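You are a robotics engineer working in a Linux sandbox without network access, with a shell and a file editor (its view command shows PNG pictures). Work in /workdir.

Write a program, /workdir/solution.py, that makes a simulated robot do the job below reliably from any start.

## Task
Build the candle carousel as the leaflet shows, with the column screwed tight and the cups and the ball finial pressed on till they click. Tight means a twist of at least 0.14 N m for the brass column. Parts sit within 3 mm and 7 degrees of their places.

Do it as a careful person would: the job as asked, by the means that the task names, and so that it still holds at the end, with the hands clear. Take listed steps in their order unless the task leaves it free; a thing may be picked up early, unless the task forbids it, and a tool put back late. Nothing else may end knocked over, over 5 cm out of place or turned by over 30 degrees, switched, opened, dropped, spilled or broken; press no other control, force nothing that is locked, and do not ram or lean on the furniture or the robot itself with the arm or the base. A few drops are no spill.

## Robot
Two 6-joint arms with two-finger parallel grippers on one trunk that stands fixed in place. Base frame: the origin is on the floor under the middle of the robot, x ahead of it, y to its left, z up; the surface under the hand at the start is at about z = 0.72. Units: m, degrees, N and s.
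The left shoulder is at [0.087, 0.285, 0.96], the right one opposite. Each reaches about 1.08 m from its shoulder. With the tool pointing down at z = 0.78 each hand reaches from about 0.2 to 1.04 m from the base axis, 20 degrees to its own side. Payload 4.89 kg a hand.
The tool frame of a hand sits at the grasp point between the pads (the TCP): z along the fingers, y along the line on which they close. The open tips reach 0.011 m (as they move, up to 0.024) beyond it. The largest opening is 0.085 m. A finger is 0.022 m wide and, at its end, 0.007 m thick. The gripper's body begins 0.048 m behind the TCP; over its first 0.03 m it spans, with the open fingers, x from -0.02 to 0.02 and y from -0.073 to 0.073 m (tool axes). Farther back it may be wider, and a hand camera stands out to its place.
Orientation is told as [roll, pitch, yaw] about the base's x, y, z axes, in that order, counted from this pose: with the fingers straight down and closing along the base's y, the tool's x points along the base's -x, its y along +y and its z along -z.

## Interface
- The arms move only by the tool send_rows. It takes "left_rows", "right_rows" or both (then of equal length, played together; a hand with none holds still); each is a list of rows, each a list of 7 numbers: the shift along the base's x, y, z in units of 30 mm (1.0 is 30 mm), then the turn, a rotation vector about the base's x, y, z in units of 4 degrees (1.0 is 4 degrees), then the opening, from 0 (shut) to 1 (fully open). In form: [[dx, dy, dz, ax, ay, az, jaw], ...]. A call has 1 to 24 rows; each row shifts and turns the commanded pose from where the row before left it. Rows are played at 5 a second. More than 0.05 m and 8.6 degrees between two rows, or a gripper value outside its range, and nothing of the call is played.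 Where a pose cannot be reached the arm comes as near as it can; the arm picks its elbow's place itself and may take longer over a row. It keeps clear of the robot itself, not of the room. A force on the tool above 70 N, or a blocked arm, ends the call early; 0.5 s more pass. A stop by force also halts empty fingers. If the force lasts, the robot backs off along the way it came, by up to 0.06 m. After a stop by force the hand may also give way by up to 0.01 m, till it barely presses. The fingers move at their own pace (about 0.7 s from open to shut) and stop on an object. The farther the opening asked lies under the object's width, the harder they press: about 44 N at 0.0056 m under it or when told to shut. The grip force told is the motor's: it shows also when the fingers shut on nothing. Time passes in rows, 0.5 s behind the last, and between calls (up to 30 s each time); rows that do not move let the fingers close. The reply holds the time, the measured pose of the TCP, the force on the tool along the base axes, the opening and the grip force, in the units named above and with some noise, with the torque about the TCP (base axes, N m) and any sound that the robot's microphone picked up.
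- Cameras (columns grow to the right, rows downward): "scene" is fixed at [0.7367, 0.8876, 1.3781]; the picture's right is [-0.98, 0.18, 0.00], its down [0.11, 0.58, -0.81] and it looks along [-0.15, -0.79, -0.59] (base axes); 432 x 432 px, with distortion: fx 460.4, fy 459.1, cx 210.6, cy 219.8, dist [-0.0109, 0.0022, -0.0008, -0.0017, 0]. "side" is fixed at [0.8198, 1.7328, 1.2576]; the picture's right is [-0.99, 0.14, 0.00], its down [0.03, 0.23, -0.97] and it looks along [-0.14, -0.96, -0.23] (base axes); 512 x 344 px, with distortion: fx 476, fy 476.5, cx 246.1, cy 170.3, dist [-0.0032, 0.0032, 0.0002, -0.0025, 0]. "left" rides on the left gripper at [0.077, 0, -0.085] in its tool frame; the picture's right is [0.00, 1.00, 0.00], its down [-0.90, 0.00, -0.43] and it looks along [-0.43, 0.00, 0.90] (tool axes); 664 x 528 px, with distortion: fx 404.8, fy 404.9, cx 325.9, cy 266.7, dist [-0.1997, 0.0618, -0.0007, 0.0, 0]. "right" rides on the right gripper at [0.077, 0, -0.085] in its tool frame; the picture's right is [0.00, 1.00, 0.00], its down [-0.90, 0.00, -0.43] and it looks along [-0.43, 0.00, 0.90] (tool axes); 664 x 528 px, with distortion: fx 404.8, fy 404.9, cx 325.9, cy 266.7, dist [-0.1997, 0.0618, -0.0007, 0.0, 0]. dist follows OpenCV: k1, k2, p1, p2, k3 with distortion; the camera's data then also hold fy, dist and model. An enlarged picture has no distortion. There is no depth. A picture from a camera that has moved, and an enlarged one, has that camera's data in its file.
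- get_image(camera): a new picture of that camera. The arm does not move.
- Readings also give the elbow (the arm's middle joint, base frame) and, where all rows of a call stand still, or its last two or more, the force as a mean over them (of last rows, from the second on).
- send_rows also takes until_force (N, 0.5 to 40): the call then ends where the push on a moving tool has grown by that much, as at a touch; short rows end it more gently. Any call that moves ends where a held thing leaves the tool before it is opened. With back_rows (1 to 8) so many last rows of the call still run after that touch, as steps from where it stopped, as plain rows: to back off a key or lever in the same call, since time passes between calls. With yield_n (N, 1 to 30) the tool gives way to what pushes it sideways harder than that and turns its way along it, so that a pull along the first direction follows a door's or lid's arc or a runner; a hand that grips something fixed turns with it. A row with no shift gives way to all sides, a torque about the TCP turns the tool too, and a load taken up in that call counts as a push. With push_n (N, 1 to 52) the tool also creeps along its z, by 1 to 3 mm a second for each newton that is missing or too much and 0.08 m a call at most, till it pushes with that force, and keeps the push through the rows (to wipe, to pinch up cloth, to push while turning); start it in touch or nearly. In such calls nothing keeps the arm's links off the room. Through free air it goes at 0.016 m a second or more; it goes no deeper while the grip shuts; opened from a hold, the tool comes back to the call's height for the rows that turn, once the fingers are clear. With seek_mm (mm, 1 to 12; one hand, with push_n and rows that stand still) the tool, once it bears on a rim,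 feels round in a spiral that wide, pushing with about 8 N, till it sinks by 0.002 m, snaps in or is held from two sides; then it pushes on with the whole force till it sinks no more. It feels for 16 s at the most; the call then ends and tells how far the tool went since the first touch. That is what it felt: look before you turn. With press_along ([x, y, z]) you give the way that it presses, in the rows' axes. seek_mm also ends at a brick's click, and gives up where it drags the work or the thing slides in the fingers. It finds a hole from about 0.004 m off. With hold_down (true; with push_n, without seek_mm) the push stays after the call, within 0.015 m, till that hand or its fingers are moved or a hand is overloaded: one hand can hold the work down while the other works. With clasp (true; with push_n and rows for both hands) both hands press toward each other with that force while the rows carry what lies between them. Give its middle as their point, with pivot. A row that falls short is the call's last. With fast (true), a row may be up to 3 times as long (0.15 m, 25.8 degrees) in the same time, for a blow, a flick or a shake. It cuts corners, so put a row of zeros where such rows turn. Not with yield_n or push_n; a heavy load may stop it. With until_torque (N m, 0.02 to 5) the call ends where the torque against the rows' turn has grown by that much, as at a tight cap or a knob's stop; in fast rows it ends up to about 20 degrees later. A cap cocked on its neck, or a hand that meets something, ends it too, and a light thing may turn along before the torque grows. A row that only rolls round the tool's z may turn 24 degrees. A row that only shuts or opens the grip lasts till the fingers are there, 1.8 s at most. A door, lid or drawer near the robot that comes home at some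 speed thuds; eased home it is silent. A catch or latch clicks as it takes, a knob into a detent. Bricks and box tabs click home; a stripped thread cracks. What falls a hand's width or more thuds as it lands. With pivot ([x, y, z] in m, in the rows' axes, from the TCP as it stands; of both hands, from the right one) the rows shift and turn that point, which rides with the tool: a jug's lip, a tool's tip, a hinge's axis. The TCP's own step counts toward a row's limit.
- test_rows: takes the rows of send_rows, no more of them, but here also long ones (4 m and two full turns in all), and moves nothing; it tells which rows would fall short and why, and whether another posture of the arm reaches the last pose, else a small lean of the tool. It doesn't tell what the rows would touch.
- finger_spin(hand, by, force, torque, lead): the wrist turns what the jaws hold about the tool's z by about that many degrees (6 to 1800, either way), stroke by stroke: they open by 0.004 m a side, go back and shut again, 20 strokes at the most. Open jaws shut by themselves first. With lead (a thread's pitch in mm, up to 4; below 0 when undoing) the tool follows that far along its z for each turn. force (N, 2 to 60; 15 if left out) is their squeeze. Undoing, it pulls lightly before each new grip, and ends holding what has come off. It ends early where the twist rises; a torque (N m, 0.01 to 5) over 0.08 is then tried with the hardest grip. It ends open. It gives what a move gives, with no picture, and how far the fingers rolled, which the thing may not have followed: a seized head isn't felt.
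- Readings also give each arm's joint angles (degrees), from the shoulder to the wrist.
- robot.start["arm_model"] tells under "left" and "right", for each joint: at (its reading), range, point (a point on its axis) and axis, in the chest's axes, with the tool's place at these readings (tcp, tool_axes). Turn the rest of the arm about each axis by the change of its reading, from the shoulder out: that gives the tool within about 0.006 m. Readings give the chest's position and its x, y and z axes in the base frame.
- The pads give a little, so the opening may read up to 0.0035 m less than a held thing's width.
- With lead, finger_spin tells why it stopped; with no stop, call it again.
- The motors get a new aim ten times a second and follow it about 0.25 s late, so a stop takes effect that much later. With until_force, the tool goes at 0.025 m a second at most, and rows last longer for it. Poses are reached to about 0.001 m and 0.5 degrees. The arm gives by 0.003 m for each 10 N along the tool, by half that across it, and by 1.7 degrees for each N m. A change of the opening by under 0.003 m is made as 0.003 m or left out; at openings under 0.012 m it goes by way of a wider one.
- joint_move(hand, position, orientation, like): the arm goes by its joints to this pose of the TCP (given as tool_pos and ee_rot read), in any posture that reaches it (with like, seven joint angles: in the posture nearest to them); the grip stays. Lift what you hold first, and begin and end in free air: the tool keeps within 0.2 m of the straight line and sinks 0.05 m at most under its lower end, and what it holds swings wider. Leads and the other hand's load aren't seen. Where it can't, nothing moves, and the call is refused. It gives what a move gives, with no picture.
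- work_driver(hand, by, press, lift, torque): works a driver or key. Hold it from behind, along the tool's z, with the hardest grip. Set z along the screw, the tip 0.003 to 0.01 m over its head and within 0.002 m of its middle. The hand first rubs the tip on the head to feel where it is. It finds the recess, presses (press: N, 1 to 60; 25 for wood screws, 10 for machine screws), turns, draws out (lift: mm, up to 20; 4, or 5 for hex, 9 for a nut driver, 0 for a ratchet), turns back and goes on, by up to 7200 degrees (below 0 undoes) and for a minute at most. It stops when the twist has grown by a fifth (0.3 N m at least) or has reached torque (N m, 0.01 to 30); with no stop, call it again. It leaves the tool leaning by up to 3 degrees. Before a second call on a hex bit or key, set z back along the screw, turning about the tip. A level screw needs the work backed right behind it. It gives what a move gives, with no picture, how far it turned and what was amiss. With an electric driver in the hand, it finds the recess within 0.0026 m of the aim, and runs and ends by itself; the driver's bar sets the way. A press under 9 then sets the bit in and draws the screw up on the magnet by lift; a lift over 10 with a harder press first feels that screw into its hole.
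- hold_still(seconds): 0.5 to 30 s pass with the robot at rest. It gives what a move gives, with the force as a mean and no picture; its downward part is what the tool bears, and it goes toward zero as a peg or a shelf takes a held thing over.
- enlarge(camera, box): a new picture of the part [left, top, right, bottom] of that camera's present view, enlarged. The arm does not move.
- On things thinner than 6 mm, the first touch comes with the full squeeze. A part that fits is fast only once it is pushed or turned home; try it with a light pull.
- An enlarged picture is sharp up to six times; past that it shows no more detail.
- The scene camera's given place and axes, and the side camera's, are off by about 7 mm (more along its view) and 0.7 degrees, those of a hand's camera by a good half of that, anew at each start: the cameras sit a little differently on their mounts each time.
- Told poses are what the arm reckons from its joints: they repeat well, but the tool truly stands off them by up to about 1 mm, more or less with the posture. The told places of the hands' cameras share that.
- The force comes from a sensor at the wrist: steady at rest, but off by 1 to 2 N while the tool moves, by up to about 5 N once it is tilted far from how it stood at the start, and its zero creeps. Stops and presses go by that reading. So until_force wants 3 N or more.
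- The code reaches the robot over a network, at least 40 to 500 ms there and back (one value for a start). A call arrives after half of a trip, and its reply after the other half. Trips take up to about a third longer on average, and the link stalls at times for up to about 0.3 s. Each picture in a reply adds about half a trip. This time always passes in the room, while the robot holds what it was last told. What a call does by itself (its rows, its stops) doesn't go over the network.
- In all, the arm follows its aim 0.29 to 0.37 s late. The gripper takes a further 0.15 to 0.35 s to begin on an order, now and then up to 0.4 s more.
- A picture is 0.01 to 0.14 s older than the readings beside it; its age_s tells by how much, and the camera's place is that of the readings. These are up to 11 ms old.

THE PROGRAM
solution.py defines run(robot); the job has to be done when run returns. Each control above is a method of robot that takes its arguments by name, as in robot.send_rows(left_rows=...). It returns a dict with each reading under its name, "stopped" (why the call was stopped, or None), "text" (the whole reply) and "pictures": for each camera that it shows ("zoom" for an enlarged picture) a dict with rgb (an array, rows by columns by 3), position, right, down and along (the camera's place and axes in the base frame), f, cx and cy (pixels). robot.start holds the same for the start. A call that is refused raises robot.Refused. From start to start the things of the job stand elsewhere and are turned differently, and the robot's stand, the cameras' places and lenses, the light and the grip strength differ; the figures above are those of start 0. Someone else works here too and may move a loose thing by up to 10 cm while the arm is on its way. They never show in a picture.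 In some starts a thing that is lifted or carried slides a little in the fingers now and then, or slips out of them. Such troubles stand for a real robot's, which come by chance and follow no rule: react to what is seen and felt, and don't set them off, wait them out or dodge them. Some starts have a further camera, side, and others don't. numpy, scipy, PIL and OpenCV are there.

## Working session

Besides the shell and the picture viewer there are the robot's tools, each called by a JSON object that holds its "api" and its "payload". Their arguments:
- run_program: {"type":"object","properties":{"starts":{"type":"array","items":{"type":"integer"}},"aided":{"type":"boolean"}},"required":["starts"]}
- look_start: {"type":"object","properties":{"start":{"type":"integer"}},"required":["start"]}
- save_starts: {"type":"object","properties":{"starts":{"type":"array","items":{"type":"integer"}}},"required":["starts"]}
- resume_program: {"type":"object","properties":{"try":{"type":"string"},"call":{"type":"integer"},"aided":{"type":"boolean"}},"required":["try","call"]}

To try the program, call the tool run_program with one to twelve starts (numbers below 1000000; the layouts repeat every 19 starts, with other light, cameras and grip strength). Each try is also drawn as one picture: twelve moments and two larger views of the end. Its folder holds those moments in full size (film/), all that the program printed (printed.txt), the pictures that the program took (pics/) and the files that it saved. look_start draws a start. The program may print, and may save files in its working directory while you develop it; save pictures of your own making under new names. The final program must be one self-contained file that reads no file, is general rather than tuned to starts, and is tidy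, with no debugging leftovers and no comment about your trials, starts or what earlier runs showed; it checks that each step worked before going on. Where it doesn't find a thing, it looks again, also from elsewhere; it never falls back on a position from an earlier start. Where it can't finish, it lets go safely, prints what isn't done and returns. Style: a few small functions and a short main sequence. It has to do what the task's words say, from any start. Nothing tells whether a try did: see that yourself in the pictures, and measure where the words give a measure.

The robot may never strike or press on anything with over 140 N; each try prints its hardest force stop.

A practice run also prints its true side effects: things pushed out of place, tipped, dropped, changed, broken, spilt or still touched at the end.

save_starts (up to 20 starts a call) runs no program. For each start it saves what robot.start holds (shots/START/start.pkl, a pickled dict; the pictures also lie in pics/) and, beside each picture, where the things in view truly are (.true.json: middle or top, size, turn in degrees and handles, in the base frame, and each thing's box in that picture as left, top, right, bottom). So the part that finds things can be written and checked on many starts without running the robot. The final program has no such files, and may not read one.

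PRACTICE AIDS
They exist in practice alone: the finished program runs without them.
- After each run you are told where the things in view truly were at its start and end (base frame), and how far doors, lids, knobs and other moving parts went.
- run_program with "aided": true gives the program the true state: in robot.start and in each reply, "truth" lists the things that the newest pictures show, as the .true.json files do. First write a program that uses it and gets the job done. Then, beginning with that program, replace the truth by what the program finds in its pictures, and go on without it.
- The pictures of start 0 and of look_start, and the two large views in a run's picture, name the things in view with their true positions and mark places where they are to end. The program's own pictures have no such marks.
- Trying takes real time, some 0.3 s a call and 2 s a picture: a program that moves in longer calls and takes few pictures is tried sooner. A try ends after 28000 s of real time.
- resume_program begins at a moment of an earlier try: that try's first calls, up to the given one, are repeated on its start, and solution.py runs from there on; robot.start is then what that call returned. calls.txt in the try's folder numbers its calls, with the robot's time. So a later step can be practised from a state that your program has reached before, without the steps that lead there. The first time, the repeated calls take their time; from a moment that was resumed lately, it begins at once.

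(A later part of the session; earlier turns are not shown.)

```bash
cd /workdir; for r in 104 109 105; do f=runs/040_start$r/log.txt; n=$(grep -n "Trouble" $f | head -1 | cut -d: -f1); echo "--- $r"; sed -n "$((n-3)),$((n))p" $f | cut -c1-190; awk -v n=$n 'NR>n && /search|examine|stock|pick/' $f | head -9 | cut -c1-190; done; echo; for r in runs/040_*; do echo $r "twist $(grep "push_n': 20" $r/log.txt | tail -1 | grep -o 'Tz=[-0-9.]*') snaps $(grep -c "heard': 'snap" $r/log.txt) other sounds $(grep -o "heard': '[a-z ,]*" $r/log.txt | grep -v snap | sort | uniq -c | tr '\n' ' ')"; done
```

```text
--- 104
  pick cup cost 12 left at [782.99 175.02 742.91] part tilt 0 doubt 0.3 tool tilt 0 hold tilt 0 lean 0 cpu=58
   v27 cup a=0.70 d=[-0.1  -0.11  0.17] r=[-0.13 -0.22  0.09] at=[782.95 174.88 728.08] 0.1s
    #116 t=279.9 {'until_force': 6} p=[0.783, 0.1752, 0.7684] F=[-0.4, 0.3, 0.8] Tz=0.02 w=0.0281  
!!!! Trouble: the fingers missed the cup.
   search cup x1 v28+5: 0.62[843 199 743   0   0] 1s
  examine cup [843. 199. 743.] 0.025
   search cup x4 v35+2: 0.67[843 199 743   0   0] 2s
stock: missing {} base [592.83  17.43 720.  ] fitted 1 cpu 83
  pick cup cost 12 left at [857.95 289.77 742.97] part tilt 0 doubt 0.3 tool tilt 0 hold tilt 0 lean 0 cpu=85
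  pick cup cost 12 left at [771.68 254.3  742.93] part tilt 0 doubt 0.3 tool tilt 0 hold tilt 0 lean 0 cpu=90
  pick cup cost 12 left at [594.89 206.32 734.97] part tilt 0 doubt 0.3 tool tilt 0 hold tilt 0 lean 0 cpu=95
  pick cup cost 15 left at [843.25 198.97 743.02] part tilt 0 doubt 0.3 tool tilt 0 hold tilt 0 lean 0 cpu=98
  pick candle cost 9 left at [792.06  84.93 771.  ] part tilt 0 doubt 0.3 tool tilt 0 hold tilt 0 lean 0 cpu=102
--- 109
  pick cup cost 14 left at [898.52 289.14 742.98] part tilt 0 doubt 0.3 tool tilt 0 hold tilt 0 lean 0 cpu=72
   v48 cup a=0.71 d=[-8.62  3.86  0.15] r=[-0.07 -0.23  0.12] at=[889.96 292.98 728.12] 0.2s
    #210 t=425.8 {'until_force': 6} p=[0.8901, 0.2927, 0.7689] F=[-0.2, 0.1, 0.7] Tz=0.03 w=0.0268  
!!!! Trouble: the fingers missed the cup.
   search cup x1 v49+5: 0.65[852 309 743   0   0] 1s
  examine cup [852. 309. 743.] 0.025
   search cup x4 v56+2: 0.70[852 310 743   0   0] 2s
stock: missing {} base [628.77  73.07 720.  ] fitted 4 cpu 93
  pick cup cost 13 left at [852.1  309.59 743.12] part tilt 0 doubt 0.3 tool tilt 0 hold tilt 0 lean 0 cpu=93
  pick candle cost 8 left at [827.63 120.87 770.99] part tilt 0 doubt 0.3 tool tilt 0 hold tilt 0 lean 0 cpu=97
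  pick candle cost 8 left at [867.44 160.3  770.99] part tilt 0 doubt 0.3 tool tilt 0 hold tilt 0 lean 0 cpu=99
  pick candle cost 10 left at [907.58 200.26 770.99] part tilt 0 doubt 0.3 tool tilt 0 hold tilt 0 lean 0 cpu=100
  pick candle cost 13 left at [947.35 239.62 770.99] part tilt 0 doubt 0.3 tool tilt 10 hold tilt 10 lean 0 cpu=101
--- 105
    #33 t=101.8 {'until_force': 6} p=[0.8017, 0.1657, 0.8657] F=[0.4, -0.1, 0.2] Tz=0.01 w=0.0259  
    #35 t=104.9 {} p=[0.8015, 0.1656, 0.8997] F=[-0.6, -0.3, -0.6] Tz=0.01 w=0.0048  row 4 (left hand): the held thing left the tool
  follow: joints [  9.   44.8  62.9 107.6  89.7  23.3] goal [  9.01  44.81  62.76 107.37  89.7   23.31] miss [ 0.1 -0.1  1.1  0.   0.   0. ] F [-0.6 -0.3 -0.6] ['stopped in row 4 (left hand)
!!!! Trouble: the left arm was stopped on its way: stopped in row 4 (left hand): the held thing left the tool; the commanded pose is now the measured one.
   search column x1 v15+5: 0.60[800 165 746   0   0] 0.17[806 182 746   0   0] 0.14[799 145 746   0   0] 0.13[830 248 738   0   0] 1s
  examine column [800. 165. 746.] 0.025
   search column x2 v22+2: 0.55[800 165 746   0   0] 1s
stock: missing {} base [ 607.86 -130.13  720.  ] fitted 0 cpu 64
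  pick column cost 4 left at [800.41 164.75 746.  ] part tilt 0 doubt 0.3 tool tilt 0 hold tilt 0 lean 0 cpu=64
  pick cup cost 12 left at [782.65  33.15 742.93] part tilt 0 doubt 0.3 tool tilt 0 hold tilt 0 lean 0 cpu=72
  pick cup cost 13 left at [915.8  215.01 734.99] part tilt 0 doubt 0.3 tool tilt 0 hold tilt 0 lean 0 cpu=78
  pick cup cost 12 left at [808.68  93.3  742.95] part tilt 0 doubt 0.3 tool tilt 0 hold tilt 0 lean 0 cpu=84
  pick cup cost 15 left at [850.92 188.25 735.02] part tilt 0 doubt 0.3 tool tilt 0 hold tilt 0 lean 0 cpu=89

runs/040_start100 twist Tz=0.22 snaps 5 other sounds 
runs/040_start101 twist Tz=0.23 snaps 5 other sounds 
runs/040_start102 twist Tz=0.22 snaps 5 other sounds 
runs/040_start103 twist Tz=0.22 snaps 5 other sounds 
runs/040_start104 twist Tz=0.22 snaps 5 other sounds 
runs/040_start105 twist Tz=0.25 snaps 5 other sounds 
runs/040_start106 twist Tz=0.24 snaps 5 other sounds 
runs/040_start107 twist Tz=0.22 snaps 5 other sounds 
runs/040_start108 twist Tz=0.23 snaps 5 other sounds 
runs/040_start109 twist Tz=0.22 snaps 5 other sounds 
```

```bash
cd /workdir && for r in 100 101 105 108; do f=runs/040_start$r/log.txt; n=$(grep -n "rim vane" $f | head -1 | cut -d: -f1); echo "--- $r"; sed -n "$((n-11)),$((n+18))p" $f | grep -v "^    #" | cut -c1-150 | awk '/== vane/ && seen {exit} /rim vane/{seen=1} {print}'; done
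```

```text
--- 100
== vane call 453 t=819.7 cpu=108
  pick vane cost 93 right at [ 522.87 -352.49  732.03] part tilt 33 doubt 2 tool tilt 6 hold tilt 0 lean 30 cpu=110
   v117 vane a=0.57 d=[-0.09  0.25  0.06] r=[ 0.52  1.32 -0.05] at=[ 485.16 -409.26  733.22] 0.0s
   v120 vane a=0.50 d=[-2.25  0.13 -0.75] r=[ 0.08 -4.48  0.43] at=[680.19 -89.4  925.93] 0.7s
   v121 hub a=0.50 d=[0.66 0.26 0.01] r=[-0.   -0.    0.31] at=[689.73 -97.   875.04] 1.7s
  rim, left [-0.35 -0.26 10.41] calls 7
!!!! rim vane -2.2
   v124 vane a=0.52 d=[1.02 0.02 0.08] r=[-0.13 -0.34 -0.25] at=[685.02 -91.27 931.39] 0.0s
   v125 hub a=0.50 d=[ 0.01 -0.56  0.  ] r=[-0.   -0.    0.13] at=[689.74 -97.57 875.04] 1.4s
  rim, left [-0.32 -0.3   9.45] calls 5
!!!! rim vane -3.1
   v128 vane a=0.50 d=[1.3  0.12 0.09] r=[-0.17 -0.07 -0.09] at=[683.27 -92.87 932.9 ] 0.4s
   v129 hub a=0.53 d=[-0.45 -0.    0.01] r=[-0.   -0.    1.11] at=[689.29 -97.57 875.05] 0.1s
  inserted, left [ 0.12 -0.52  3.09] calls 3
   v130 vane a=0.54 d=[-0.46 -0.68  0.  ] r=[-0.51 -0.28  0.68] at=[682.   -91.74 893.5 ] 0.0s
== finial call 503 t=896.0 cpu=116
  pick finial cost 130 left at [807.94 186.67 731.  ] part tilt 82 doubt 0.3 tool tilt 44 hold tilt 40 lean 0 cpu=129
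   v131 finial a=0.66 d=[-0.81  0.03 -0.17] r=[-0.32  0.24  0.03] at=[821.29 205.74 727.25] 0.0s
--- 101
== vane call 418 t=781.6 cpu=73
  pick vane cost 45 left at [ 408.3  -262.53  755.37] part tilt 3 doubt 0.3 tool tilt 3 hold tilt 0 lean 0 cpu=75
   v107 vane a=0.60 d=[ 0.05  0.24 -0.03] r=[ 0.1   0.1  -0.24] at=[ 359.89 -214.24  752.1 ] 0.0s
   v110 vane a=0.48 d=[-0.91  0.   -0.05] r=[ 0.02 -0.22  0.03] at=[630.66 -96.41 929.65] 0.4s
   v111 hub a=0.54 d=[-0.1  -0.18  0.  ] r=[-0.   0.   0.7] at=[627.88 -85.95 875.06] 0.1s
  rim, left [ 0.26 -0.02 13.42] calls 7
!!!! rim vane 0.8
   v114 vane a=0.48 d=[ 0.01 -0.   -0.  ] r=[ 0.02 -0.05 -0.  ] at=[629.31 -94.68 928.26] 0.5s
   v115 hub a=0.58 d=[-0.02  0.22  0.01] r=[-0.   -0.   -0.68] at=[627.86 -85.73 875.06] 0.1s
  inserted, left [ 0.53 -0.11  0.57] calls 4
   v116 vane a=0.55 d=[ 0.3  -0.17 -1.12] r=[2.79 0.61 0.  ] at=[630.54 -94.94 894.31] 0.3s
--- 105
== vane call 390 t=739.6 cpu=104
  pick vane cost 39 left at [ 460.28 -210.75  755.37] part tilt 3 doubt 0.3 tool tilt 3 hold tilt 0 lean 0 cpu=105
   v101 vane a=0.59 d=[ 0.48  0.77 -0.01] r=[0.05 0.01 0.37] at=[ 412.35 -161.87  752.05] 0.0s
   v104 vane a=0.51 d=[0.14 0.   0.18] r=[-0.04  2.25 -0.04] at=[ 604.23 -138.18  932.13] 0.4s
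   v105 hub a=0.51 d=[-0.07 -0.06  0.  ] r=[ 0.    0.   -0.01] at=[ 611.04 -132.6   875.04] 1.7s
  rim, left [ 0.19 -0.35 11.6 ] calls 5
!!!! rim vane -1.0
   v108 vane a=0.53 d=[ 0.1  -0.    0.02] r=[ 0.08 -0.13 -0.04] at=[ 603.42 -138.93  929.79] 0.0s
   v109 hub a=0.54 d=[-0.66  0.16  0.  ] r=[ 0.   -0.    1.25] at=[ 610.38 -132.44  875.05] 0.1s
  inserted, left [0.52 0.2  2.3 ] calls 3
   v110 vane a=0.47 d=[-0.06  0.15 -0.81] r=[ 1.18 -1.97 -0.11] at=[ 603.36 -138.55  894.11] 0.9s
--- 108
== vane call 449 t=792.8 cpu=98
  pick vane cost 89 left at [ 350.85 -367.13  726.37] part tilt 34 doubt 0.3 tool tilt 25 hold tilt 0 lean 10 cpu=98
   v115 vane a=0.54 d=[ 1.35 -0.14  0.02] r=[-0.05 -0.02  0.06] at=[ 392.26 -422.14  733.71] 0.0s
   v118 vane a=0.42 d=[-0.99  0.07 -0.36] r=[ 0.1  -0.31  0.33] at=[ 632.28 -155.59  929.78] 0.5s
   v119 hub a=0.53 d=[-0.45 -0.08  0.  ] r=[ 0.   -0.    0.21] at=[ 638.63 -163.46  875.08] 0.1s
  rim, left [ 0.09  0.42 11.85] calls 7
!!!! rim vane -0.7
   v122 vane a=0.38 d=[ 0.21 -0.09  0.02] r=[ 0.01 -0.11 -0.31] at=[ 634.73 -155.38  931.37] 0.4s
   v123 hub a=0.54 d=[0.42 0.01 0.  ] r=[ 0.   -0.   -0.04] at=[ 639.05 -163.45  875.08] 0.1s
  inserted, left [-0.42  0.3   0.63] calls 3
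   v124 vane a=0.53 d=[-0.54 -0.21  0.04] r=[-0.32 -0.01  0.13] at=[ 633.51 -155.66  893.35] 0.0s
== finial call 486 t=850.8 cpu=101
  pick finial cost 108 left at [836.61 211.19 730.95] part tilt 82 doubt 0.3 tool tilt 42 hold tilt 40 lean 0 cpu=102
   v125 finial a=0.62 d=[ 0.16 -0.57 -0.23] r=[0.27 0.24 0.08] at=[852.32 192.69 727.14] 0.0s
   v128 finial a=0.67 d=[0.49 0.38 0.18] r=[-0.27 -0.08  0.57] at=[ 638.81 -163.01  931.93] 0.0s
   v129 hub a=0.48 d=[0.46 0.46 0.  ] r=[-0.    0.    0.31] at=[ 639.52 -162.99  875.08] 0.8s
  inserted, left [-0.3  -0.13  2.18] calls 3
   v130 finial a=0.62 d=[0.37 0.4  0.33] r=[-0.44  0.23  0.  ] at=[ 639.81 -162.73  897.01] 0.0s
```

{"api": "run_program", "payload": {"starts": [110,111,112,113,114,115,116,117]}}

```text
start 110: the program ran to its end; ended at 1224 s after 637 calls; force stops 0; side effects: none; picture: runs/041_start110/film.png
truly, at the start (base frame, m): carousel base middle [0.573, -0.078, 0.737], turned -135.0 degrees; chime candle middle [0.875, 0.099, 0.771], turned -135.0 degrees; chime candle middle [0.836, 0.06, 0.771], turned -135.0 degrees; chime candle middle [0.796, 0.02, 0.771], turned -135.0 degrees; chime candle middle [0.757, -0.02, 0.771], turned -135.0 degrees; fan hub middle [0.694, 0.164, 0.737], turned -136.0 degrees; fan vane middle [0.411, -0.16, 0.752], turned -45.0 degrees; fan vane middle [0.367, -0.204, 0.752], turned -45.0 degrees; fan vane middle [0.323, -0.248, 0.752], turned -45.0 degrees; fan vane middle [0.509, -0.22, 0.731], turned 15.0 degrees; fan vane middle [0.394, -0.34, 0.731], turned -142.0 degrees; fan vane middle [0.277, -0.348, 0.727], turned 41.0 degrees; brass column middle [0.766, 0.2, 0.812], turned -135.0 degrees; candle cup middle [0.824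, 0.186, 0.743], turned -155.0 degrees; candle cup middle [0.787, 0.108, 0.743], turned -135.0 degrees; candle cup middle [0.747, 0.069, 0.743], turned -135.0 degrees
truly, at the end (base frame, m): carousel base middle [0.578, -0.08, 0.737], turned -141.0 degrees; chime candle middle [0.522, -0.075, 0.794], turned -142.0 degrees; chime candle middle [0.572, -0.137, 0.794], turned -155.0 degrees; chime candle middle [0.634, -0.086, 0.794], turned -171.0 degrees; chime candle middle [0.583, -0.024, 0.794], turned -126.0 degrees; fan hub middle [0.578, -0.08, 0.884], turned -142.0 degrees; fan vane middle [0.631, -0.102, 0.895], turned -22.0 degrees; fan vane middle [0.533, -0.116, 0.895], turned -142.0 degrees; fan vane middle [0.57, -0.023, 0.895], turned 98.0 degrees; fan vane middle [0.623, -0.045, 0.895], turned 38.0 degrees; fan vane middle [0.525, -0.059, 0.895], turned 158.0 degrees; fan vane middle [0.586, -0.137, 0.895], turned -82.0 degrees; brass column middle [0.578, -0.08, 0.824], turned -177.0 degrees; candle cup middle [0.634, -0.086, 0.755], turned 169.0 degrees; candle cup middle [0.572, -0.136, 0.755], turned 145.0 degrees; candle cup middle [0.584, -0.024, 0.755], turned -149.0 degrees
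t=412.8 #210 Trouble: the left arm was stopped on its way: stopped in row 12 (left hand): the held thing left the tool; the commanded pose is now the measured one.
t=796.8 #429 Trouble: the left arm was stopped on its way: stopped in row 4 (left hand): the held thing left the tool; the commanded pose is now the measured one.
t=935.0 #494 Trouble: the left arm was stopped on its way: stopped in row 4 (left hand): the held thing left the tool; the commanded pose is now the measured one.
t=1101.5 #563 rim vane -1.9
t=1115.5 #576 rim vane -3.4
t=1131.6 #590 rim vane 0.8
t=1223.6 #637 The carousel is built.

start 111: the program ran to its end; ended at 842 s after 364 calls; force stops 0; side effects: none; picture: runs/041_start111/film.png
truly, at the start (base frame, m): carousel base middle [0.815, -0.011, 0.737], turned -97.0 degrees; chime candle middle [0.899, 0.339, 0.771], turned -90.0 degrees; chime candle middle [0.899, 0.283, 0.771], turned -90.0 degrees; chime candle middle [0.899, 0.227, 0.771], turned -90.0 degrees; chime candle middle [0.899, 0.171, 0.771], turned -90.0 degrees; fan hub middle [0.776, 0.409, 0.729], turned 111.0 degrees; fan vane middle [0.754, -0.173, 0.752], turned 0.0 degrees; fan vane middle [0.754, -0.235, 0.752], turned 0.0 degrees; fan vane middle [0.754, -0.297, 0.752], turned 0.0 degrees; fan vane middle [0.866, -0.173, 0.752], turned 0.0 degrees; fan vane middle [0.866, -0.235, 0.752], turned 0.0 degrees; fan vane middle [0.774, -0.395, 0.727], turned 105.0 degrees; brass column middle [0.75, 0.333, 0.812], turned -90.0 degrees; candle cup middle [0.83, 0.339, 0.743], turned -90.0 degrees; candle cup middle [0.83, 0.283, 0.743], turned -90.0 degrees; candle cup middle [0.83, 0.227, 0.743], turned -90.0 degrees
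truly, at the end (base frame, m): carousel base middle [0.819, -0.011, 0.737], turned -127.0 degrees; chime candle middle [0.899, 0.339, 0.771], turned -90.0 degrees; chime candle middle [0.899, 0.283, 0.771], turned -90.0 degrees; chime candle middle [0.899, 0.227, 0.771], turned -90.0 degrees; chime candle middle [0.899, 0.171, 0.771], turned -90.0 degrees; fan hub middle [0.776, 0.409, 0.729], turned 111.0 degrees; fan vane middle [0.754, -0.173, 0.752], turned 0.0 degrees; fan vane middle [0.754, -0.235, 0.752], turned 0.0 degrees; fan vane middle [0.754, -0.297, 0.752], turned 0.0 degrees; fan vane middle [0.866, -0.173, 0.752], turned 0.0 degrees; fan vane middle [0.866, -0.235, 0.752], turned 0.0 degrees; fan vane middle [0.774, -0.395, 0.727], turned 105.0 degrees; brass column middle [0.819, -0.011, 0.824], turned -120.0 degrees; candle cup middle [0.828, -0.067, 0.755], turned -141.0 degrees; candle cup middle [0.763, -0.019, 0.755], turned -171.0 degrees; candle cup middle [0.811, 0.045, 0.755], turned -97.0 degrees
t=306.1 #130 rim cup 8.9
t=312.7 #137 Trouble: the cup is not in the fingers as it was taken.
t=521.0 #252 Trouble: no hand can reach the cup.
t=568.6 #271 Trouble: no hand can reach the cup.
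t=618.9 #289 Trouble: no hand can reach the cup.
t=671.7 #307 Trouble: no hand can reach the cup.
t=724.7 #325 Trouble: no hand can reach the cup.
t=774.9 #343 Trouble: no hand can reach the cup.
t=826.4 #361 Trouble: no hand can reach the cup.
t=842.1 #364 Not done: 1 x cup, 4 x candle, 1 x hub, 6 x vane, 1 x finial.

start 112: the program ran to its end; ended at 900 s after 510 calls; force stops 0; side effects: none; picture: runs/041_start112/film.png
truly, at the start (base frame, m): carousel base middle [0.679, -0.047, 0.737], turned -136.0 degrees; chime candle middle [0.981, 0.134, 0.771], turned -135.0 degrees; chime candle middle [0.942, 0.095, 0.771], turned -135.0 degrees; chime candle middle [0.902, 0.055, 0.771], turned -135.0 degrees; chime candle middle [0.863, 0.016, 0.771], turned -135.0 degrees; fan hub middle [0.844, 0.319, 0.729], turned 118.0 degrees; fan vane middle [0.519, -0.045, 0.731], turned 29.0 degrees; fan vane middle [0.473, -0.169, 0.752], turned -45.0 degrees; fan vane middle [0.429, -0.213, 0.752], turned -45.0 degrees; fan vane middle [0.596, -0.204, 0.752], turned -45.0 degrees; fan vane middle [0.552, -0.248, 0.752], turned -45.0 degrees; fan vane middle [0.368, -0.258, 0.727], turned 99.0 degrees; brass column middle [0.872, 0.235, 0.812], turned -135.0 degrees; candle cup middle [0.968, 0.212, 0.735], turned 43.0 degrees; candle cup middle [0.893, 0.144, 0.743], turned -135.0 degrees; candle cup middle [0.853, 0.104, 0.743], turned -135.0 degrees
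truly, at the end (base frame, m): carousel base middle [0.698, -0.045, 0.737], turned -155.0 degrees; chime candle middle [0.751, -0.064, 0.794], turned 117.0 degrees; chime candle middle [0.645, -0.025, 0.794], turned -141.0 degrees; chime candle middle [0.678, -0.098, 0.794], turned -111.0 degrees; chime candle middle [0.717, 0.009, 0.794], turned -156.0 degrees; fan hub middle [0.698, -0.045, 0.884], turned 84.0 degrees; fan vane middle [0.704, 0.012, 0.895], turned 84.0 degrees; fan vane middle [0.646, -0.068, 0.895], turned -156.0 degrees; fan vane middle [0.75, -0.021, 0.895], turned 24.0 degrees; fan vane middle [0.744, -0.079, 0.895], turned -36.0 degrees; fan vane middle [0.692, -0.102, 0.895], turned -96.0 degrees; fan vane middle [0.652, -0.011, 0.895], turned 144.0 degrees; brass column middle [0.698, -0.045, 0.824], turned -163.0 degrees; candle cup middle [0.645, -0.025, 0.755], turned 8.0 degrees; candle cup middle [0.751, -0.064, 0.755], turned -155.0 degrees; candle cup middle [0.718, 0.008, 0.755], turned -149.0 degrees
t=900.2 #510 The carousel is built.

start 113: the program ran to its end; ended at 1493 s after 678 calls; force stops 0; side effects: none; picture: runs/041_start113/film.png
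truly, at the start (base frame, m): carousel base middle [0.663, -0.034, 0.737], turned -133.0 degrees; chime candle middle [0.981, 0.13, 0.771], turned -133.0 degrees; chime candle middle [0.942, 0.089, 0.771], turned -133.0 degrees; chime candle middle [0.904, 0.048, 0.771], turned -133.0 degrees; chime candle middle [0.865, 0.007, 0.771], turned -133.0 degrees; fan hub middle [1.027, 0.238, 0.729], turned -168.0 degrees; fan vane middle [0.353, -0.227, 0.727], turned 131.0 degrees; fan vane middle [0.473, -0.169, 0.752], turned -45.0 degrees; fan vane middle [0.429, -0.213, 0.752], turned -45.0 degrees; fan vane middle [0.596, -0.204, 0.752], turned -45.0 degrees; fan vane middle [0.552, -0.248, 0.752], turned -45.0 degrees; fan vane middle [0.508, -0.292, 0.752], turned -45.0 degrees; brass column middle [0.868, 0.228, 0.812], turned -133.0 degrees; candle cup middle [0.93, 0.177, 0.743], turned -133.0 degrees; candle cup middle [0.912, 0.12, 0.743], turned 91.0 degrees; candle cup middle [0.854, 0.096, 0.743], turned -133.0 degrees
truly, at the end (base frame, m): carousel base middle [0.666, -0.033, 0.737], turned -136.0 degrees; chime candle middle [0.723, -0.034, 0.794], turned 119.0 degrees; chime candle middle [0.667, 0.024, 0.794], turned -167.0 degrees; chime candle middle [0.609, -0.032, 0.794], turned -105.0 degrees; chime candle middle [0.665, -0.09, 0.794], turned -106.0 degrees; fan hub middle [0.666, -0.033, 0.884], turned -167.0 degrees; fan vane middle [0.627, 0.008, 0.895], turned 133.0 degrees; fan vane middle [0.61, -0.046, 0.895], turned -167.0 degrees; fan vane middle [0.683, 0.022, 0.895], turned 73.0 degrees; fan vane middle [0.705, -0.075, 0.895], turned -47.0 degrees; fan vane middle [0.65, -0.088, 0.895], turned -107.0 degrees; fan vane middle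 [0.722, -0.02, 0.895], turned 13.0 degrees; brass column middle [0.666, -0.033, 0.824], turned -170.0 degrees; candle cup middle [0.723, -0.034, 0.755], turned 167.0 degrees; candle cup middle [0.609, -0.032, 0.755], turned 91.0 degrees; candle cup middle [0.665, -0.09, 0.755], turned 166.0 degrees
t=613.7 #328 Trouble: the fingers missed the hub.
t=983.2 #517 Trouble: the fingers met something beside the finial.
t=1063.2 #543 Trouble: the fingers met something beside the finial.
t=1151.4 #570 Trouble: the fingers met something beside the finial.
t=1234.6 #596 Trouble: the fingers met something beside the finial.
t=1322.4 #623 Trouble: the fingers met something beside the finial.
t=1406.2 #649 Trouble: the fingers met something beside the finial.
t=1484.2 #675 Trouble: the fingers met something beside the finial.
t=1492.6 #678 Not done: 1 x finial.

start 114: the program ran to its end; ended at 965 s after 551 calls; force stops 0; side effects: none; picture: runs/041_start114/film.png
truly, at the start (base frame, m): carousel base middle [0.65, 0.071, 0.737], turned -134.0 degrees; chime candle middle [0.927, 0.238, 0.771], turned -130.0 degrees; chime candle middle [0.891, 0.196, 0.771], turned -130.0 degrees; chime candle middle [0.855, 0.153, 0.771], turned -130.0 degrees; chime candle middle [0.818, 0.11, 0.771], turned -130.0 degrees; fan hub middle [0.689, 0.253, 0.737], turned -55.0 degrees; fan vane middle [0.481, -0.019, 0.752], turned -45.0 degrees; fan vane middle [0.438, -0.063, 0.752], turned -45.0 degrees; fan vane middle [0.394, -0.107, 0.752], turned -45.0 degrees; fan vane middle [0.578, -0.078, 0.731], turned 11.0 degrees; fan vane middle [0.387, -0.206, 0.727], turned 98.0 degrees; fan vane middle [0.473, -0.186, 0.752], turned -45.0 degrees;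 brass column middle [0.81, 0.33, 0.812], turned -130.0 degrees; candle cup middle [0.918, 0.336, 0.735], turned 137.0 degrees; candle cup middle [0.839, 0.24, 0.743], turned -130.0 degrees; candle cup middle [0.802, 0.198, 0.743], turned -130.0 degrees
truly, at the end (base frame, m): carousel base middle [0.659, 0.066, 0.737], turned -148.0 degrees; chime candle middle [0.604, 0.078, 0.794], turned 140.0 degrees; chime candle middle [0.646, 0.011, 0.794], turned 152.0 degrees; chime candle middle [0.714, 0.053, 0.794], turned 173.0 degrees; chime candle middle [0.672, 0.12, 0.794], turned -118.0 degrees; fan hub middle [0.659, 0.065, 0.884], turned -67.0 degrees; fan vane middle [0.716, 0.059, 0.895], turned -7.0 degrees; fan vane middle [0.624, 0.019, 0.895], turned -127.0 degrees; fan vane middle [0.636, 0.118, 0.895], turned 113.0 degrees; fan vane middle [0.602, 0.073, 0.895], turned 172.0 degrees; fan vane middle [0.693, 0.111, 0.895], turned 53.0 degrees; fan vane middle [0.682, 0.013, 0.895], turned -67.0 degrees; brass column middle [0.659, 0.066, 0.824], turned -177.0 degrees; candle cup middle [0.604, 0.078, 0.755], turned 116.0 degrees; candle cup middle [0.646, 0.01, 0.755], turned -151.0 degrees; candle cup middle [0.714, 0.053, 0.755], turned -142.0 degrees
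t=876.9 #501 rim vane -1.9
t=964.6 #551 The carousel is built.

start 115: the program ran to its end; ended at 1303 s after 555 calls; force stops 0; side effects: none; picture: runs/041_start115/film.png
truly, at the start (base frame, m): carousel base middle [0.71, 0.053, 0.737], turned 139.0 degrees; chime candle middle [1.017, 0.24, 0.771], turned -135.0 degrees; chime candle middle [0.977, 0.201, 0.771], turned -135.0 degrees; chime candle middle [0.938, 0.161, 0.771], turned -135.0 degrees; chime candle middle [0.898, 0.122, 0.771], turned -135.0 degrees; fan hub middle [0.764, 0.226, 0.737], turned 33.0 degrees; fan vane middle [0.552, -0.019, 0.752], turned -45.0 degrees; fan vane middle [0.508, -0.063, 0.752], turned -45.0 degrees; fan vane middle [0.465, -0.107, 0.752], turned -45.0 degrees; fan vane middle [0.631, -0.098, 0.752], turned -45.0 degrees; fan vane middle [0.588, -0.142, 0.752], turned -45.0 degrees; fan vane middle [0.469, -0.21, 0.727], turned 119.0 degrees; brass column middle [0.907, 0.342, 0.812], turned -135.0 degrees; candle cup middle [1.001, 0.296, 0.743], turned -173.0 degrees; candle cup middle [0.928, 0.25, 0.743], turned -135.0 degrees; candle cup middle [0.871, 0.267, 0.743], turned -40.0 degrees
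truly, at the end (base frame, m): carousel base middle [0.716, 0.052, 0.737], turned 134.0 degrees; chime candle middle [0.772, 0.051, 0.794], turned 104.0 degrees; chime candle middle [0.716, 0.108, 0.794], turned -180.0 degrees; chime candle middle [0.659, 0.052, 0.794], turned -121.0 degrees; chime candle middle [0.715, -0.005, 0.794], turned -120.0 degrees; fan hub middle [0.716, 0.051, 0.884], turned 27.0 degrees; fan vane middle [0.665, 0.025, 0.895], turned -153.0 degrees; fan vane middle [0.719, 0.109, 0.895], turned 87.0 degrees; fan vane middle [0.767, 0.078, 0.895], turned 27.0 degrees; fan vane middle [0.764, 0.02, 0.895], turned -33.0 degrees; fan vane middle [0.713, -0.006, 0.895], turned -92.0 degrees; fan vane middle [0.668, 0.083, 0.895], turned 147.0 degrees; brass column middle [0.716, 0.052, 0.824], turned -173.0 degrees; candle cup middle [0.715, -0.005, 0.755], turned 97.0 degrees; candle cup middle [0.659, 0.052, 0.755], turned -135.0 degrees; candle cup middle [0.716, 0.108, 0.755], turned -49.0 degrees
t=531.6 #216 Trouble: the fingers missed the cup.
t=1302.6 #555 The carousel is built.

start 116: the program ran to its end; ended at 978 s after 531 calls; force stops 0; side effects: none; picture: runs/041_start116/film.png
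truly, at the start (base frame, m): carousel base middle [0.573, -0.078, 0.737], turned -135.0 degrees; chime candle middle [0.875, 0.099, 0.771], turned -135.0 degrees; chime candle middle [0.836, 0.059, 0.771], turned -135.0 degrees; chime candle middle [0.796, 0.02, 0.771], turned -135.0 degrees; chime candle middle [0.757, -0.02, 0.771], turned -135.0 degrees; fan hub middle [0.466, -0.005, 0.729], turned -130.0 degrees; fan vane middle [0.411, -0.16, 0.752], turned -45.0 degrees; fan vane middle [0.367, -0.204, 0.752], turned -45.0 degrees; fan vane middle [0.323, -0.248, 0.752], turned -45.0 degrees; fan vane middle [0.512, -0.219, 0.731], turned -120.0 degrees; fan vane middle [0.446, -0.284, 0.752], turned -45.0 degrees; fan vane middle [0.355, -0.357, 0.731], turned -179.0 degrees; brass column middle [0.766, 0.2, 0.812], turned -135.0 degrees; candle cup middle [0.831, 0.211, 0.735], turned -88.0 degrees; candle cup middle [0.787, 0.108, 0.743], turned -135.0 degrees; candle cup middle [0.711, 0.114, 0.743], turned -48.0 degrees
truly, at the end (base frame, m): carousel base middle [0.577, -0.079, 0.737], turned -139.0 degrees; chime candle middle [0.581, -0.023, 0.794], turned -79.0 degrees; chime candle middle [0.521, -0.075, 0.794], turned 161.0 degrees; chime candle middle [0.634, -0.083, 0.794], turned -168.0 degrees; chime candle middle [0.574, -0.136, 0.794], turned -169.0 degrees; fan hub middle [0.578, -0.079, 0.884], turned -137.0 degrees; fan vane middle [0.633, -0.096, 0.895], turned -17.0 degrees; fan vane middle [0.565, -0.023, 0.895], turned 103.0 degrees; fan vane middle [0.59, -0.135, 0.895], turned -77.0 degrees; fan vane middle [0.536, -0.118, 0.895], turned -137.0 degrees; fan vane middle [0.62, -0.04, 0.895], turned 43.0 degrees; fan vane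 middle [0.523, -0.062, 0.895], turned 163.0 degrees; brass column middle [0.577, -0.079, 0.824], turned -147.0 degrees; candle cup middle [0.634, -0.083, 0.755], turned -90.0 degrees; candle cup middle [0.574, -0.135, 0.755], turned 133.0 degrees; candle cup middle [0.581, -0.023, 0.755], turned -46.0 degrees
t=730.7 #393 rim vane -1.4
t=977.7 #531 The carousel is built.

start 117: the program ran to its end; ended at 1095 s after 563 calls; force stops 0; side effects: none; picture: runs/041_start117/film.png
truly, at the start (base frame, m): carousel base middle [0.643, -0.148, 0.737], turned -135.0 degrees; chime candle middle [0.946, 0.028, 0.771], turned -135.0 degrees; chime candle middle [0.907, -0.011, 0.771], turned -135.0 degrees; chime candle middle [0.867, -0.051, 0.771], turned -135.0 degrees; chime candle middle [0.827, -0.09, 0.771], turned -135.0 degrees; fan hub middle [0.842, 0.207, 0.733], turned -35.0 degrees; fan vane middle [0.353, -0.364, 0.727], turned -55.0 degrees; fan vane middle [0.438, -0.275, 0.752], turned -45.0 degrees; fan vane middle [0.394, -0.319, 0.752], turned -45.0 degrees; fan vane middle [0.52, -0.187, 0.729], turned -75.0 degrees; fan vane middle [0.517, -0.354, 0.752], turned -45.0 degrees; fan vane middle [0.45, -0.409, 0.731], turned -141.0 degrees; brass column middle [0.836, 0.13, 0.812], turned -135.0 degrees; candle cup middle [0.926, 0.085, 0.743], turned 12.0 degrees; candle cup middle [0.858, 0.038, 0.743], turned -135.0 degrees; candle cup middle [0.818, -0.002, 0.743], turned -135.0 degrees
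truly, at the end (base frame, m): carousel base middle [0.653, -0.149, 0.737], turned -143.0 degrees; chime candle middle [0.709, -0.157, 0.794], turned 142.0 degrees; chime candle middle [0.645, -0.205, 0.794], turned -84.0 degrees; chime candle middle [0.661, -0.092, 0.794], turned -174.0 degrees; chime candle middle [0.597, -0.14, 0.794], turned 171.0 degrees; fan hub middle [0.653, -0.149, 0.884], turned -82.0 degrees; fan vane middle [0.646, -0.092, 0.895], turned 98.0 degrees; fan vane middle [0.698, -0.113, 0.895], turned 38.0 degrees; fan vane middle [0.706, -0.17, 0.895], turned -22.0 degrees; fan vane middle [0.661, -0.206, 0.895], turned -82.0 degrees; fan vane middle [0.608, -0.184, 0.895], turned -142.0 degrees; fan vane middle [0.6, -0.127, 0.895], turned 158.0 degrees; brass column middle [0.653, -0.149, 0.824], turned -153.0 degrees; candle cup middle [0.597, -0.14, 0.755], turned -10.0 degrees; candle cup middle [0.645, -0.205, 0.755], turned -174.0 degrees; candle cup middle [0.661, -0.093, 0.755], turned -167.0 degrees
t=644.3 #338 Trouble: the hub is no longer where it was.
t=935.0 #486 rim vane -0.0
t=1094.7 #563 The carousel is built.
```

```bash
cd /workdir && for r in 111 112; do echo "--- $r"; awk '/== fast column/{p=1} /== cup/{if(p)exit} p' runs/041_start$r/log.txt | cut -c1-150 | sed "s/'until_torque'/ut/; s/'until_force'/uf/; s/ r=\[[^]]*\]//; s/the torque grew.*/T/"; done; echo; awk '/== cup/{p=1} /== fast cup/{exit} p' runs/041_start111/log.txt | cut -c1-170 | head -32
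```

```text
--- 111
== fast column call 49 t=125.1 cpu=39
   v20 column a=0.56 d=[-0.61 -0.36 -0.  ] at=[815.43 -11.55 745.  ] 0.0s
   v21 column a=0.54 d=[0.41 0.02 0.  ] at=[815.84 -11.53 745.  ] 0.0s
    #55 t=136.3 {uf: 6} p=[0.8162, -0.0111, 0.8815] F=[-0.3, -0.3, 1.0] Tz=-0.01 w=0.0304  
    #57 t=147.7 {'push_n': 13, ut: 0.1} p=[0.8157, -0.0095, 0.8807] F=[-3.8, 5.5, 12.9] Tz=0.0 w=0.0176  
    #58 t=153.7 {'push_n': 13, ut: 0.1} p=[0.8173, -0.0098, 0.8801] F=[-1.6, 5.4, 13.1] Tz=0.01 w=0.0176  
   v22 column a=0.55 d=[ 1.39  1.08 -0.  ] at=[817.23 -10.45 745.  ] 0.0s
    #65 t=163.6 {uf: 6} p=[0.8171, -0.0101, 0.8812] F=[-0.5, -0.5, 0.3] Tz=-0.02 w=0.0304  
    #67 t=171.6 {'push_n': 13, ut: 0.1} p=[0.8165, -0.0098, 0.8803] F=[-2.3, 1.2, 13.4] Tz=0.01 w=0.0172  
    #68 t=177.3 {'push_n': 13, ut: 0.1} p=[0.8171, -0.0097, 0.88] F=[-3.0, 1.1, 12.6] Tz=0.0 w=0.0172  
   v23 column a=0.55 d=[-0.01 -0.31 -0.  ] at=[817.23 -10.76 745.  ] 0.0s
    #74 t=186.3 {uf: 6} p=[0.8169, -0.0109, 0.8812] F=[-0.1, 0.4, 0.9] Tz=-0.02 w=0.0304  
    #76 t=194.8 {'push_n': 13, ut: 0.1} p=[0.8161, -0.0098, 0.8805] F=[-4.7, 4.2, 12.9] Tz=0.02 w=0.0176  
    #77 t=200.4 {'push_n': 13, ut: 0.09} p=[0.8182, -0.01, 0.88] F=[2.5, 2.9, 12.8] Tz=0.02 w=0.0176  
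   v24 column a=0.52 d=[ 0.91 -0.44 -0.  ] at=[818.14 -11.2  745.  ] 0.0s
    #83 t=209.5 {uf: 6} p=[0.8177, -0.0103, 0.8814] F=[-0.1, -0.6, 0.6] Tz=0.0 w=0.0304  
    #85 t=217.0 {'push_n': 13, ut: 0.1} p=[0.817, -0.0097, 0.8808] F=[-5.0, 4.0, 13.7] Tz=-0.02 w=0.0176  
    #86 t=222.8 {'push_n': 13, ut: 0.1} p=[0.818, -0.0102, 0.8803] F=[0.2, 2.3, 11.2] Tz=-0.03 w=0.0176  
   v25 column a=0.51 d=[ 0.52  0.06 -0.  ] at=[818.66 -11.14 745.  ] 0.3s
    #92 t=232.0 {uf: 6} p=[0.8189, -0.0107, 0.8805] F=[-0.6, -0.2, 1.1] Tz=-0.02 w=0.0304  
    #94 t=243.2 {'push_n': 13, ut: 0.1} p=[0.8195, -0.0093, 0.881] F=[-2.8, 5.7, 11.8] Tz=0.01 w=0.0172  
    #95 t=248.8 {'push_n': 13, ut: 0.1} p=[0.8199, -0.0096, 0.8796] F=[-0.3, 0.0, 1.8] Tz=-0.19 w=0.0172  row 19 (left hand): the torque g
   v26 column a=0.48 d=[ 1.49 -1.35 -0.  ] at=[820.14 -12.49 745.  ] 0.3s
    #99 t=255.9 {uf: 6} p=[0.8209, -0.0122, 0.8719] F=[-0.5, -0.1, 1.4] Tz=-0.01 w=0.0304  
    #100 t=257.8 {uf: 5} p=[0.821, -0.0126, 0.8596] F=[-1.3, 0.0, 1.8] Tz=0.01 w=0.0304  row 6 (left hand): touch
    #102 t=260.5 {'push_n': 20} p=[0.8206, -0.0128, 0.8594] F=[-1.9, -0.6, 11.4] Tz=0.16 w=0.0184  
    #103 t=261.5 {'push_n': 20} p=[0.8206, -0.0128, 0.8593] F=[-2.6, 1.2, 16.8] Tz=0.17 w=0.0184  
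    #104 t=262.6 {'push_n': 20} p=[0.8205, -0.0129, 0.8593] F=[-2.9, 0.7, 18.3] Tz=0.19 w=0.0184  
    #105 t=263.6 {'push_n': 20} p=[0.8205, -0.013, 0.8593] F=[-3.1, 1.6, 20.3] Tz=0.23 w=0.0184  
--- 112
== fast column call 54 t=140.8 cpu=49
   v22 column a=0.54 d=[-0.59  0.47 -0.  ] at=[680.57 -47.71 745.  ] 0.0s
   v23 column a=0.52 d=[0.36 0.09 0.  ] at=[680.93 -47.63 745.  ] 0.3s
    #60 t=151.7 {uf: 6} p=[0.6811, -0.0482, 0.8818] F=[-0.8, 0.4, -0.7] Tz=-0.01 w=0.0304  
    #62 t=159.7 {'push_n': 13, ut: 0.1} p=[0.6806, -0.0462, 0.8818] F=[-6.2, 6.3, 13.6] Tz=0.02 w=0.0172  
    #63 t=165.4 {'push_n': 13, ut: 0.09} p=[0.6839, -0.046, 0.8806] F=[2.0, 5.2, 13.5] Tz=0.02 w=0.0172  
   v24 column a=0.56 d=[ 2.79  0.98 -0.  ] at=[683.72 -46.65 745.  ] 0.0s
    #70 t=174.5 {uf: 6} p=[0.6843, -0.0463, 0.8819] F=[-0.8, -0.4, -1.2] Tz=-0.01 w=0.0304  
    #72 t=181.7 {'push_n': 13, ut: 0.1} p=[0.6837, -0.0452, 0.8809] F=[-6.8, 6.3, 12.4] Tz=0.01 w=0.0172  
    #73 t=187.3 {'push_n': 13, ut: 0.1} p=[0.6867, -0.0452, 0.8802] F=[1.1, 5.7, 13.8] Tz=0.02 w=0.0172  
   v25 column a=0.53 d=[ 3.1   0.74 -0.  ] at=[686.82 -45.91 745.  ] 0.0s
    #80 t=196.3 {uf: 6} p=[0.6872, -0.0462, 0.8813] F=[0.0, -0.2, -1.4] Tz=0.0 w=0.0304  
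    #82 t=203.5 {'push_n': 13, ut: 0.1} p=[0.6876, -0.044, 0.8814] F=[-3.4, 6.8, 11.9] Tz=0.03 w=0.0176  
    #83 t=209.0 {'push_n': 13, ut: 0.08} p=[0.691, -0.0462, 0.8811] F=[7.9, -0.4, 11.8] Tz=0.02 w=0.0176  
   v26 column a=0.53 d=[ 5.57 -0.89 -0.  ] at=[692.39 -46.8  745.  ] 0.0s
    #90 t=218.1 {uf: 6} p=[0.6927, -0.0466, 0.8804] F=[-0.3, 0.3, -0.3] Tz=-0.01 w=0.0304  
    #92 t=226.7 {'push_n': 13, ut: 0.1} p=[0.6915, -0.0449, 0.8796] F=[-6.1, 5.9, 12.9] Tz=0.03 w=0.0176  
    #93 t=232.2 {'push_n': 13, ut: 0.08} p=[0.6951, -0.0448, 0.8788] F=[1.9, 5.4, 14.0] Tz=0.02 w=0.0176  
   v27 column a=0.52 d=[ 2.84  0.89 -0.  ] at=[695.24 -45.9  745.  ] 0.3s
    #99 t=240.9 {uf: 6} p=[0.695, -0.0456, 0.8812] F=[-0.8, 0.5, -1.2] Tz=-0.01 w=0.0304  
    #101 t=247.9 {'push_n': 13, ut: 0.1} p=[0.6942, -0.0441, 0.8809] F=[-6.9, 5.6, 12.8] Tz=0.01 w=0.0172  
    #102 t=251.8 {'push_n': 13, ut: 0.1} p=[0.698, -0.0446, 0.8802] F=[0.5, 0.2, 1.1] Tz=-0.13 w=0.0172  row 17 (left hand): the torque gr
   v28 column a=0.49 d=[ 3.37 -0.45 -0.  ] at=[698.61 -46.35 745.  ] 0.4s
    #106 t=258.0 {uf: 6} p=[0.6986, -0.0462, 0.8718] F=[-0.6, 0.5, -0.5] Tz=0.0 w=0.0304  
    #107 t=259.8 {uf: 5} p=[0.6991, -0.0463, 0.8602] F=[-0.4, 0.8, 0.4] Tz=0.0 w=0.0304  row 6 (left hand): touch
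    #109 t=262.2 {'push_n': 20} p=[0.6989, -0.0465, 0.86] F=[-3.3, 1.7, 10.7] Tz=0.14 w=0.0184  
    #110 t=263.1 {'push_n': 20} p=[0.6989, -0.0465, 0.8599] F=[-5.5, 2.6, 16.8] Tz=0.16 w=0.0184  
    #111 t=264.0 {'push_n': 20} p=[0.6988, -0.0466, 0.8599] F=[-6.1, 2.6, 18.6] Tz=0.19 w=0.0184  
    #112 t=264.9 {'push_n': 20} p=[0.6988, -0.0466, 0.8599] F=[-5.9, 2.8, 19.7] Tz=0.21 w=0.0184  
    #113 t=265.9 {'push_n': 20} p=[0.6988, -0.0467, 0.8599] F=[-6.6, 3.2, 19.5] Tz=0.22 w=0.0184  

== cup call 111 t=271.4 cpu=40
  pick cup cost 13 left at [830.87 282.36 742.98] part tilt 0 doubt 0.3 tool tilt 0 hold tilt 0 lean 0 cpu=42
   v27 cup a=0.63 d=[-0.29  0.44 -0.14] r=[-0.18 -0.26  0.05] at=[830.64 282.75 727.84] 0.1s
    #115 t=281.2 {'until_force': 6} p=[0.8304, 0.2826, 0.7673] F=[-0.1, -0.2, 1.0] Tz=-0.04 w=0.028  
   v30 cup a=0.63 d=[-0.97 -0.15 -0.22] r=[-0.21 -0.02  0.  ] at=[785.51  32.76 774.01] 0.1s
   v31 base a=0.41 d=[-0.49  1.48 -0.  ] r=[-0.    0.   -0.45] at=[819.66 -11.02 719.99] 1.1s
   v31 base a=0.51 d=[-0.02  0.04 -0.  ] r=[-0.    0.   -0.65] at=[819.63 -10.98 719.99] 0.5s
    #126 t=301.0 {'until_force': 6} p=[0.8099, 0.0433, 0.7984] F=[-1.9, -0.5, 2.5] Tz=-0.11 w=0.0188  row 9 (left hand): touch
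    #127 t=302.9 {'push_n': 10} p=[0.8094, 0.0425, 0.7975] F=[-5.2, -2.5, 9.0] Tz=-0.27 w=0.0188  
  rim, left [-2.41 -0.16 17.92] calls 5
!!!! rim cup 8.9
   v34 cup a=0.17 d=[-0.18 -0.03 -0.01] r=[-0.    0.01  0.  ] at=[808.88  44.32 772.62] 0.5s
!!!! Trouble: the cup is not in the fingers as it was taken.
== cup call 140 t=318.9 cpu=46
   v38 cup a=0.68 d=[-0.21 -0.14 -0.26] r=[-0.03  0.05 -0.01] at=[764.53 -19.66 772.87] 0.1s
   v39 base a=0.57 d=[-1.24  0.74 -0.  ] r=[-0.   -0.   -0.06] at=[819.61 -10.6  720.  ] 0.0s
   v39 base a=0.57 d=[-0.  0. -0.] r=[-0. -0. -0.] at=[819.61 -10.6  720.  ] 0.0s
    #149 t=332.8 {'until_force': 6} p=[0.7624, -0.0196, 0.7958] F=[-0.7, 0.3, 0.8] Tz=-0.01 w=0.0188  
    #150 t=334.2 {'until_force': 6} p=[0.7624, -0.0196, 0.7907] F=[-0.5, 0.4, 0.8] Tz=0.0 w=0.0188  
    #151 t=336.7 {'until_force': 6} p=[0.763, -0.0194, 0.7809] F=[-0.2, 0.5, 1.9] Tz=-0.01 w=0.0188  row 9 (left hand): touch
  inserted, left [0.38 0.14 1.17] calls 3
   v40 cup a=0.64 d=[-0.13 -0.55 -0.07] r=[-0.18 -0.04  0.02] at=[763.52 -19.42 741.23] 0.0s
```

```bash
cd /workdir && f=runs/041_start113/log.txt; grep -B3 "met something" $f | cut -c1-170 | head -16; grep "pick finial" $f | cut -c1-150
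```

```text
  pick finial cost 104 left at [875.   226.52 738.99] part tilt 82 doubt 1 tool tilt 42 hold tilt 40 lean 0 cpu=119
   v135 finial a=0.73 d=[ 7.66 -1.69 -0.2 ] r=[-0.25  0.01  1.01] at=[882.68 201.07 735.4 ] 0.0s
    #517 t=983.2 {'until_force': 6} p=[0.8838, 0.2368, 0.7612] F=[-0.1, 1.5, 1.1] Tz=-0.03 w=0.0288  row 9 (left hand): touch
!!!! Trouble: the fingers met something beside the finial.
--
  pick finial cost 104 left at [883.01 223.88 738.97] part tilt 82 doubt 0.3 tool tilt 42 hold tilt 40 lean 0 cpu=147
   v145 finial a=0.74 d=[ 0.05  0.21 -0.09] r=[ 0.02 -0.02  0.12] at=[883.14 200.35 735.4 ] 0.0s
    #543 t=1063.2 {'until_force': 6} p=[0.8832, 0.2357, 0.7608] F=[0.4, 0.7, 0.1] Tz=-0.04 w=0.0296  row 9 (left hand): touch
!!!! Trouble: the fingers met something beside the finial.
--
  pick finial cost 106 left at [883.46 223.11 738.97] part tilt 82 doubt 0.3 tool tilt 42 hold tilt 40 lean 0 cpu=177
   v155 finial a=0.71 d=[ 0.06 -0.14 -0.01] r=[-0.5   0.    0.01] at=[883.54 199.2  735.65] 0.0s
    #570 t=1151.4 {'until_force': 6} p=[0.884, 0.2347, 0.7609] F=[0.7, 1.0, -0.1] Tz=-0.07 w=0.03  row 9 (left hand): touch
!!!! Trouble: the fingers met something beside the finial.
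--
  pick finial cost 105 left at [884.   221.54 738.97] part tilt 82 doubt 0.3 tool tilt 42 hold tilt 40 lean 0 cpu=208
  pick finial cost 52 left at [938.92 272.46 727.79] part tilt 77 doubt 2 tool tilt 3 hold tilt 80 lean 0 cpu=116
  pick finial cost 104 left at [875.   226.52 738.99] part tilt 82 doubt 1 tool tilt 42 hold tilt 40 lean 0 cpu=119
  pick finial cost 104 left at [883.01 223.88 738.97] part tilt 82 doubt 0.3 tool tilt 42 hold tilt 40 lean 0 cpu=147
  pick finial cost 106 left at [883.46 223.11 738.97] part tilt 82 doubt 0.3 tool tilt 42 hold tilt 40 lean 0 cpu=177
  pick finial cost 105 left at [884.   221.54 738.97] part tilt 82 doubt 0.3 tool tilt 42 hold tilt 40 lean 0 cpu=208
  pick finial cost 104 left at [884.37 221.03 738.97] part tilt 82 doubt 0.3 tool tilt 42 hold tilt 40 lean 0 cpu=239
  pick finial cost 105 left at [884.72 220.31 738.96] part tilt 82 doubt 0.3 tool tilt 42 hold tilt 40 lean 0 cpu=270
  pick finial cost 105 left at [885.28 218.27 738.98] part tilt 82 doubt 0.3 tool tilt 42 hold tilt 40 lean 0 cpu=295
```

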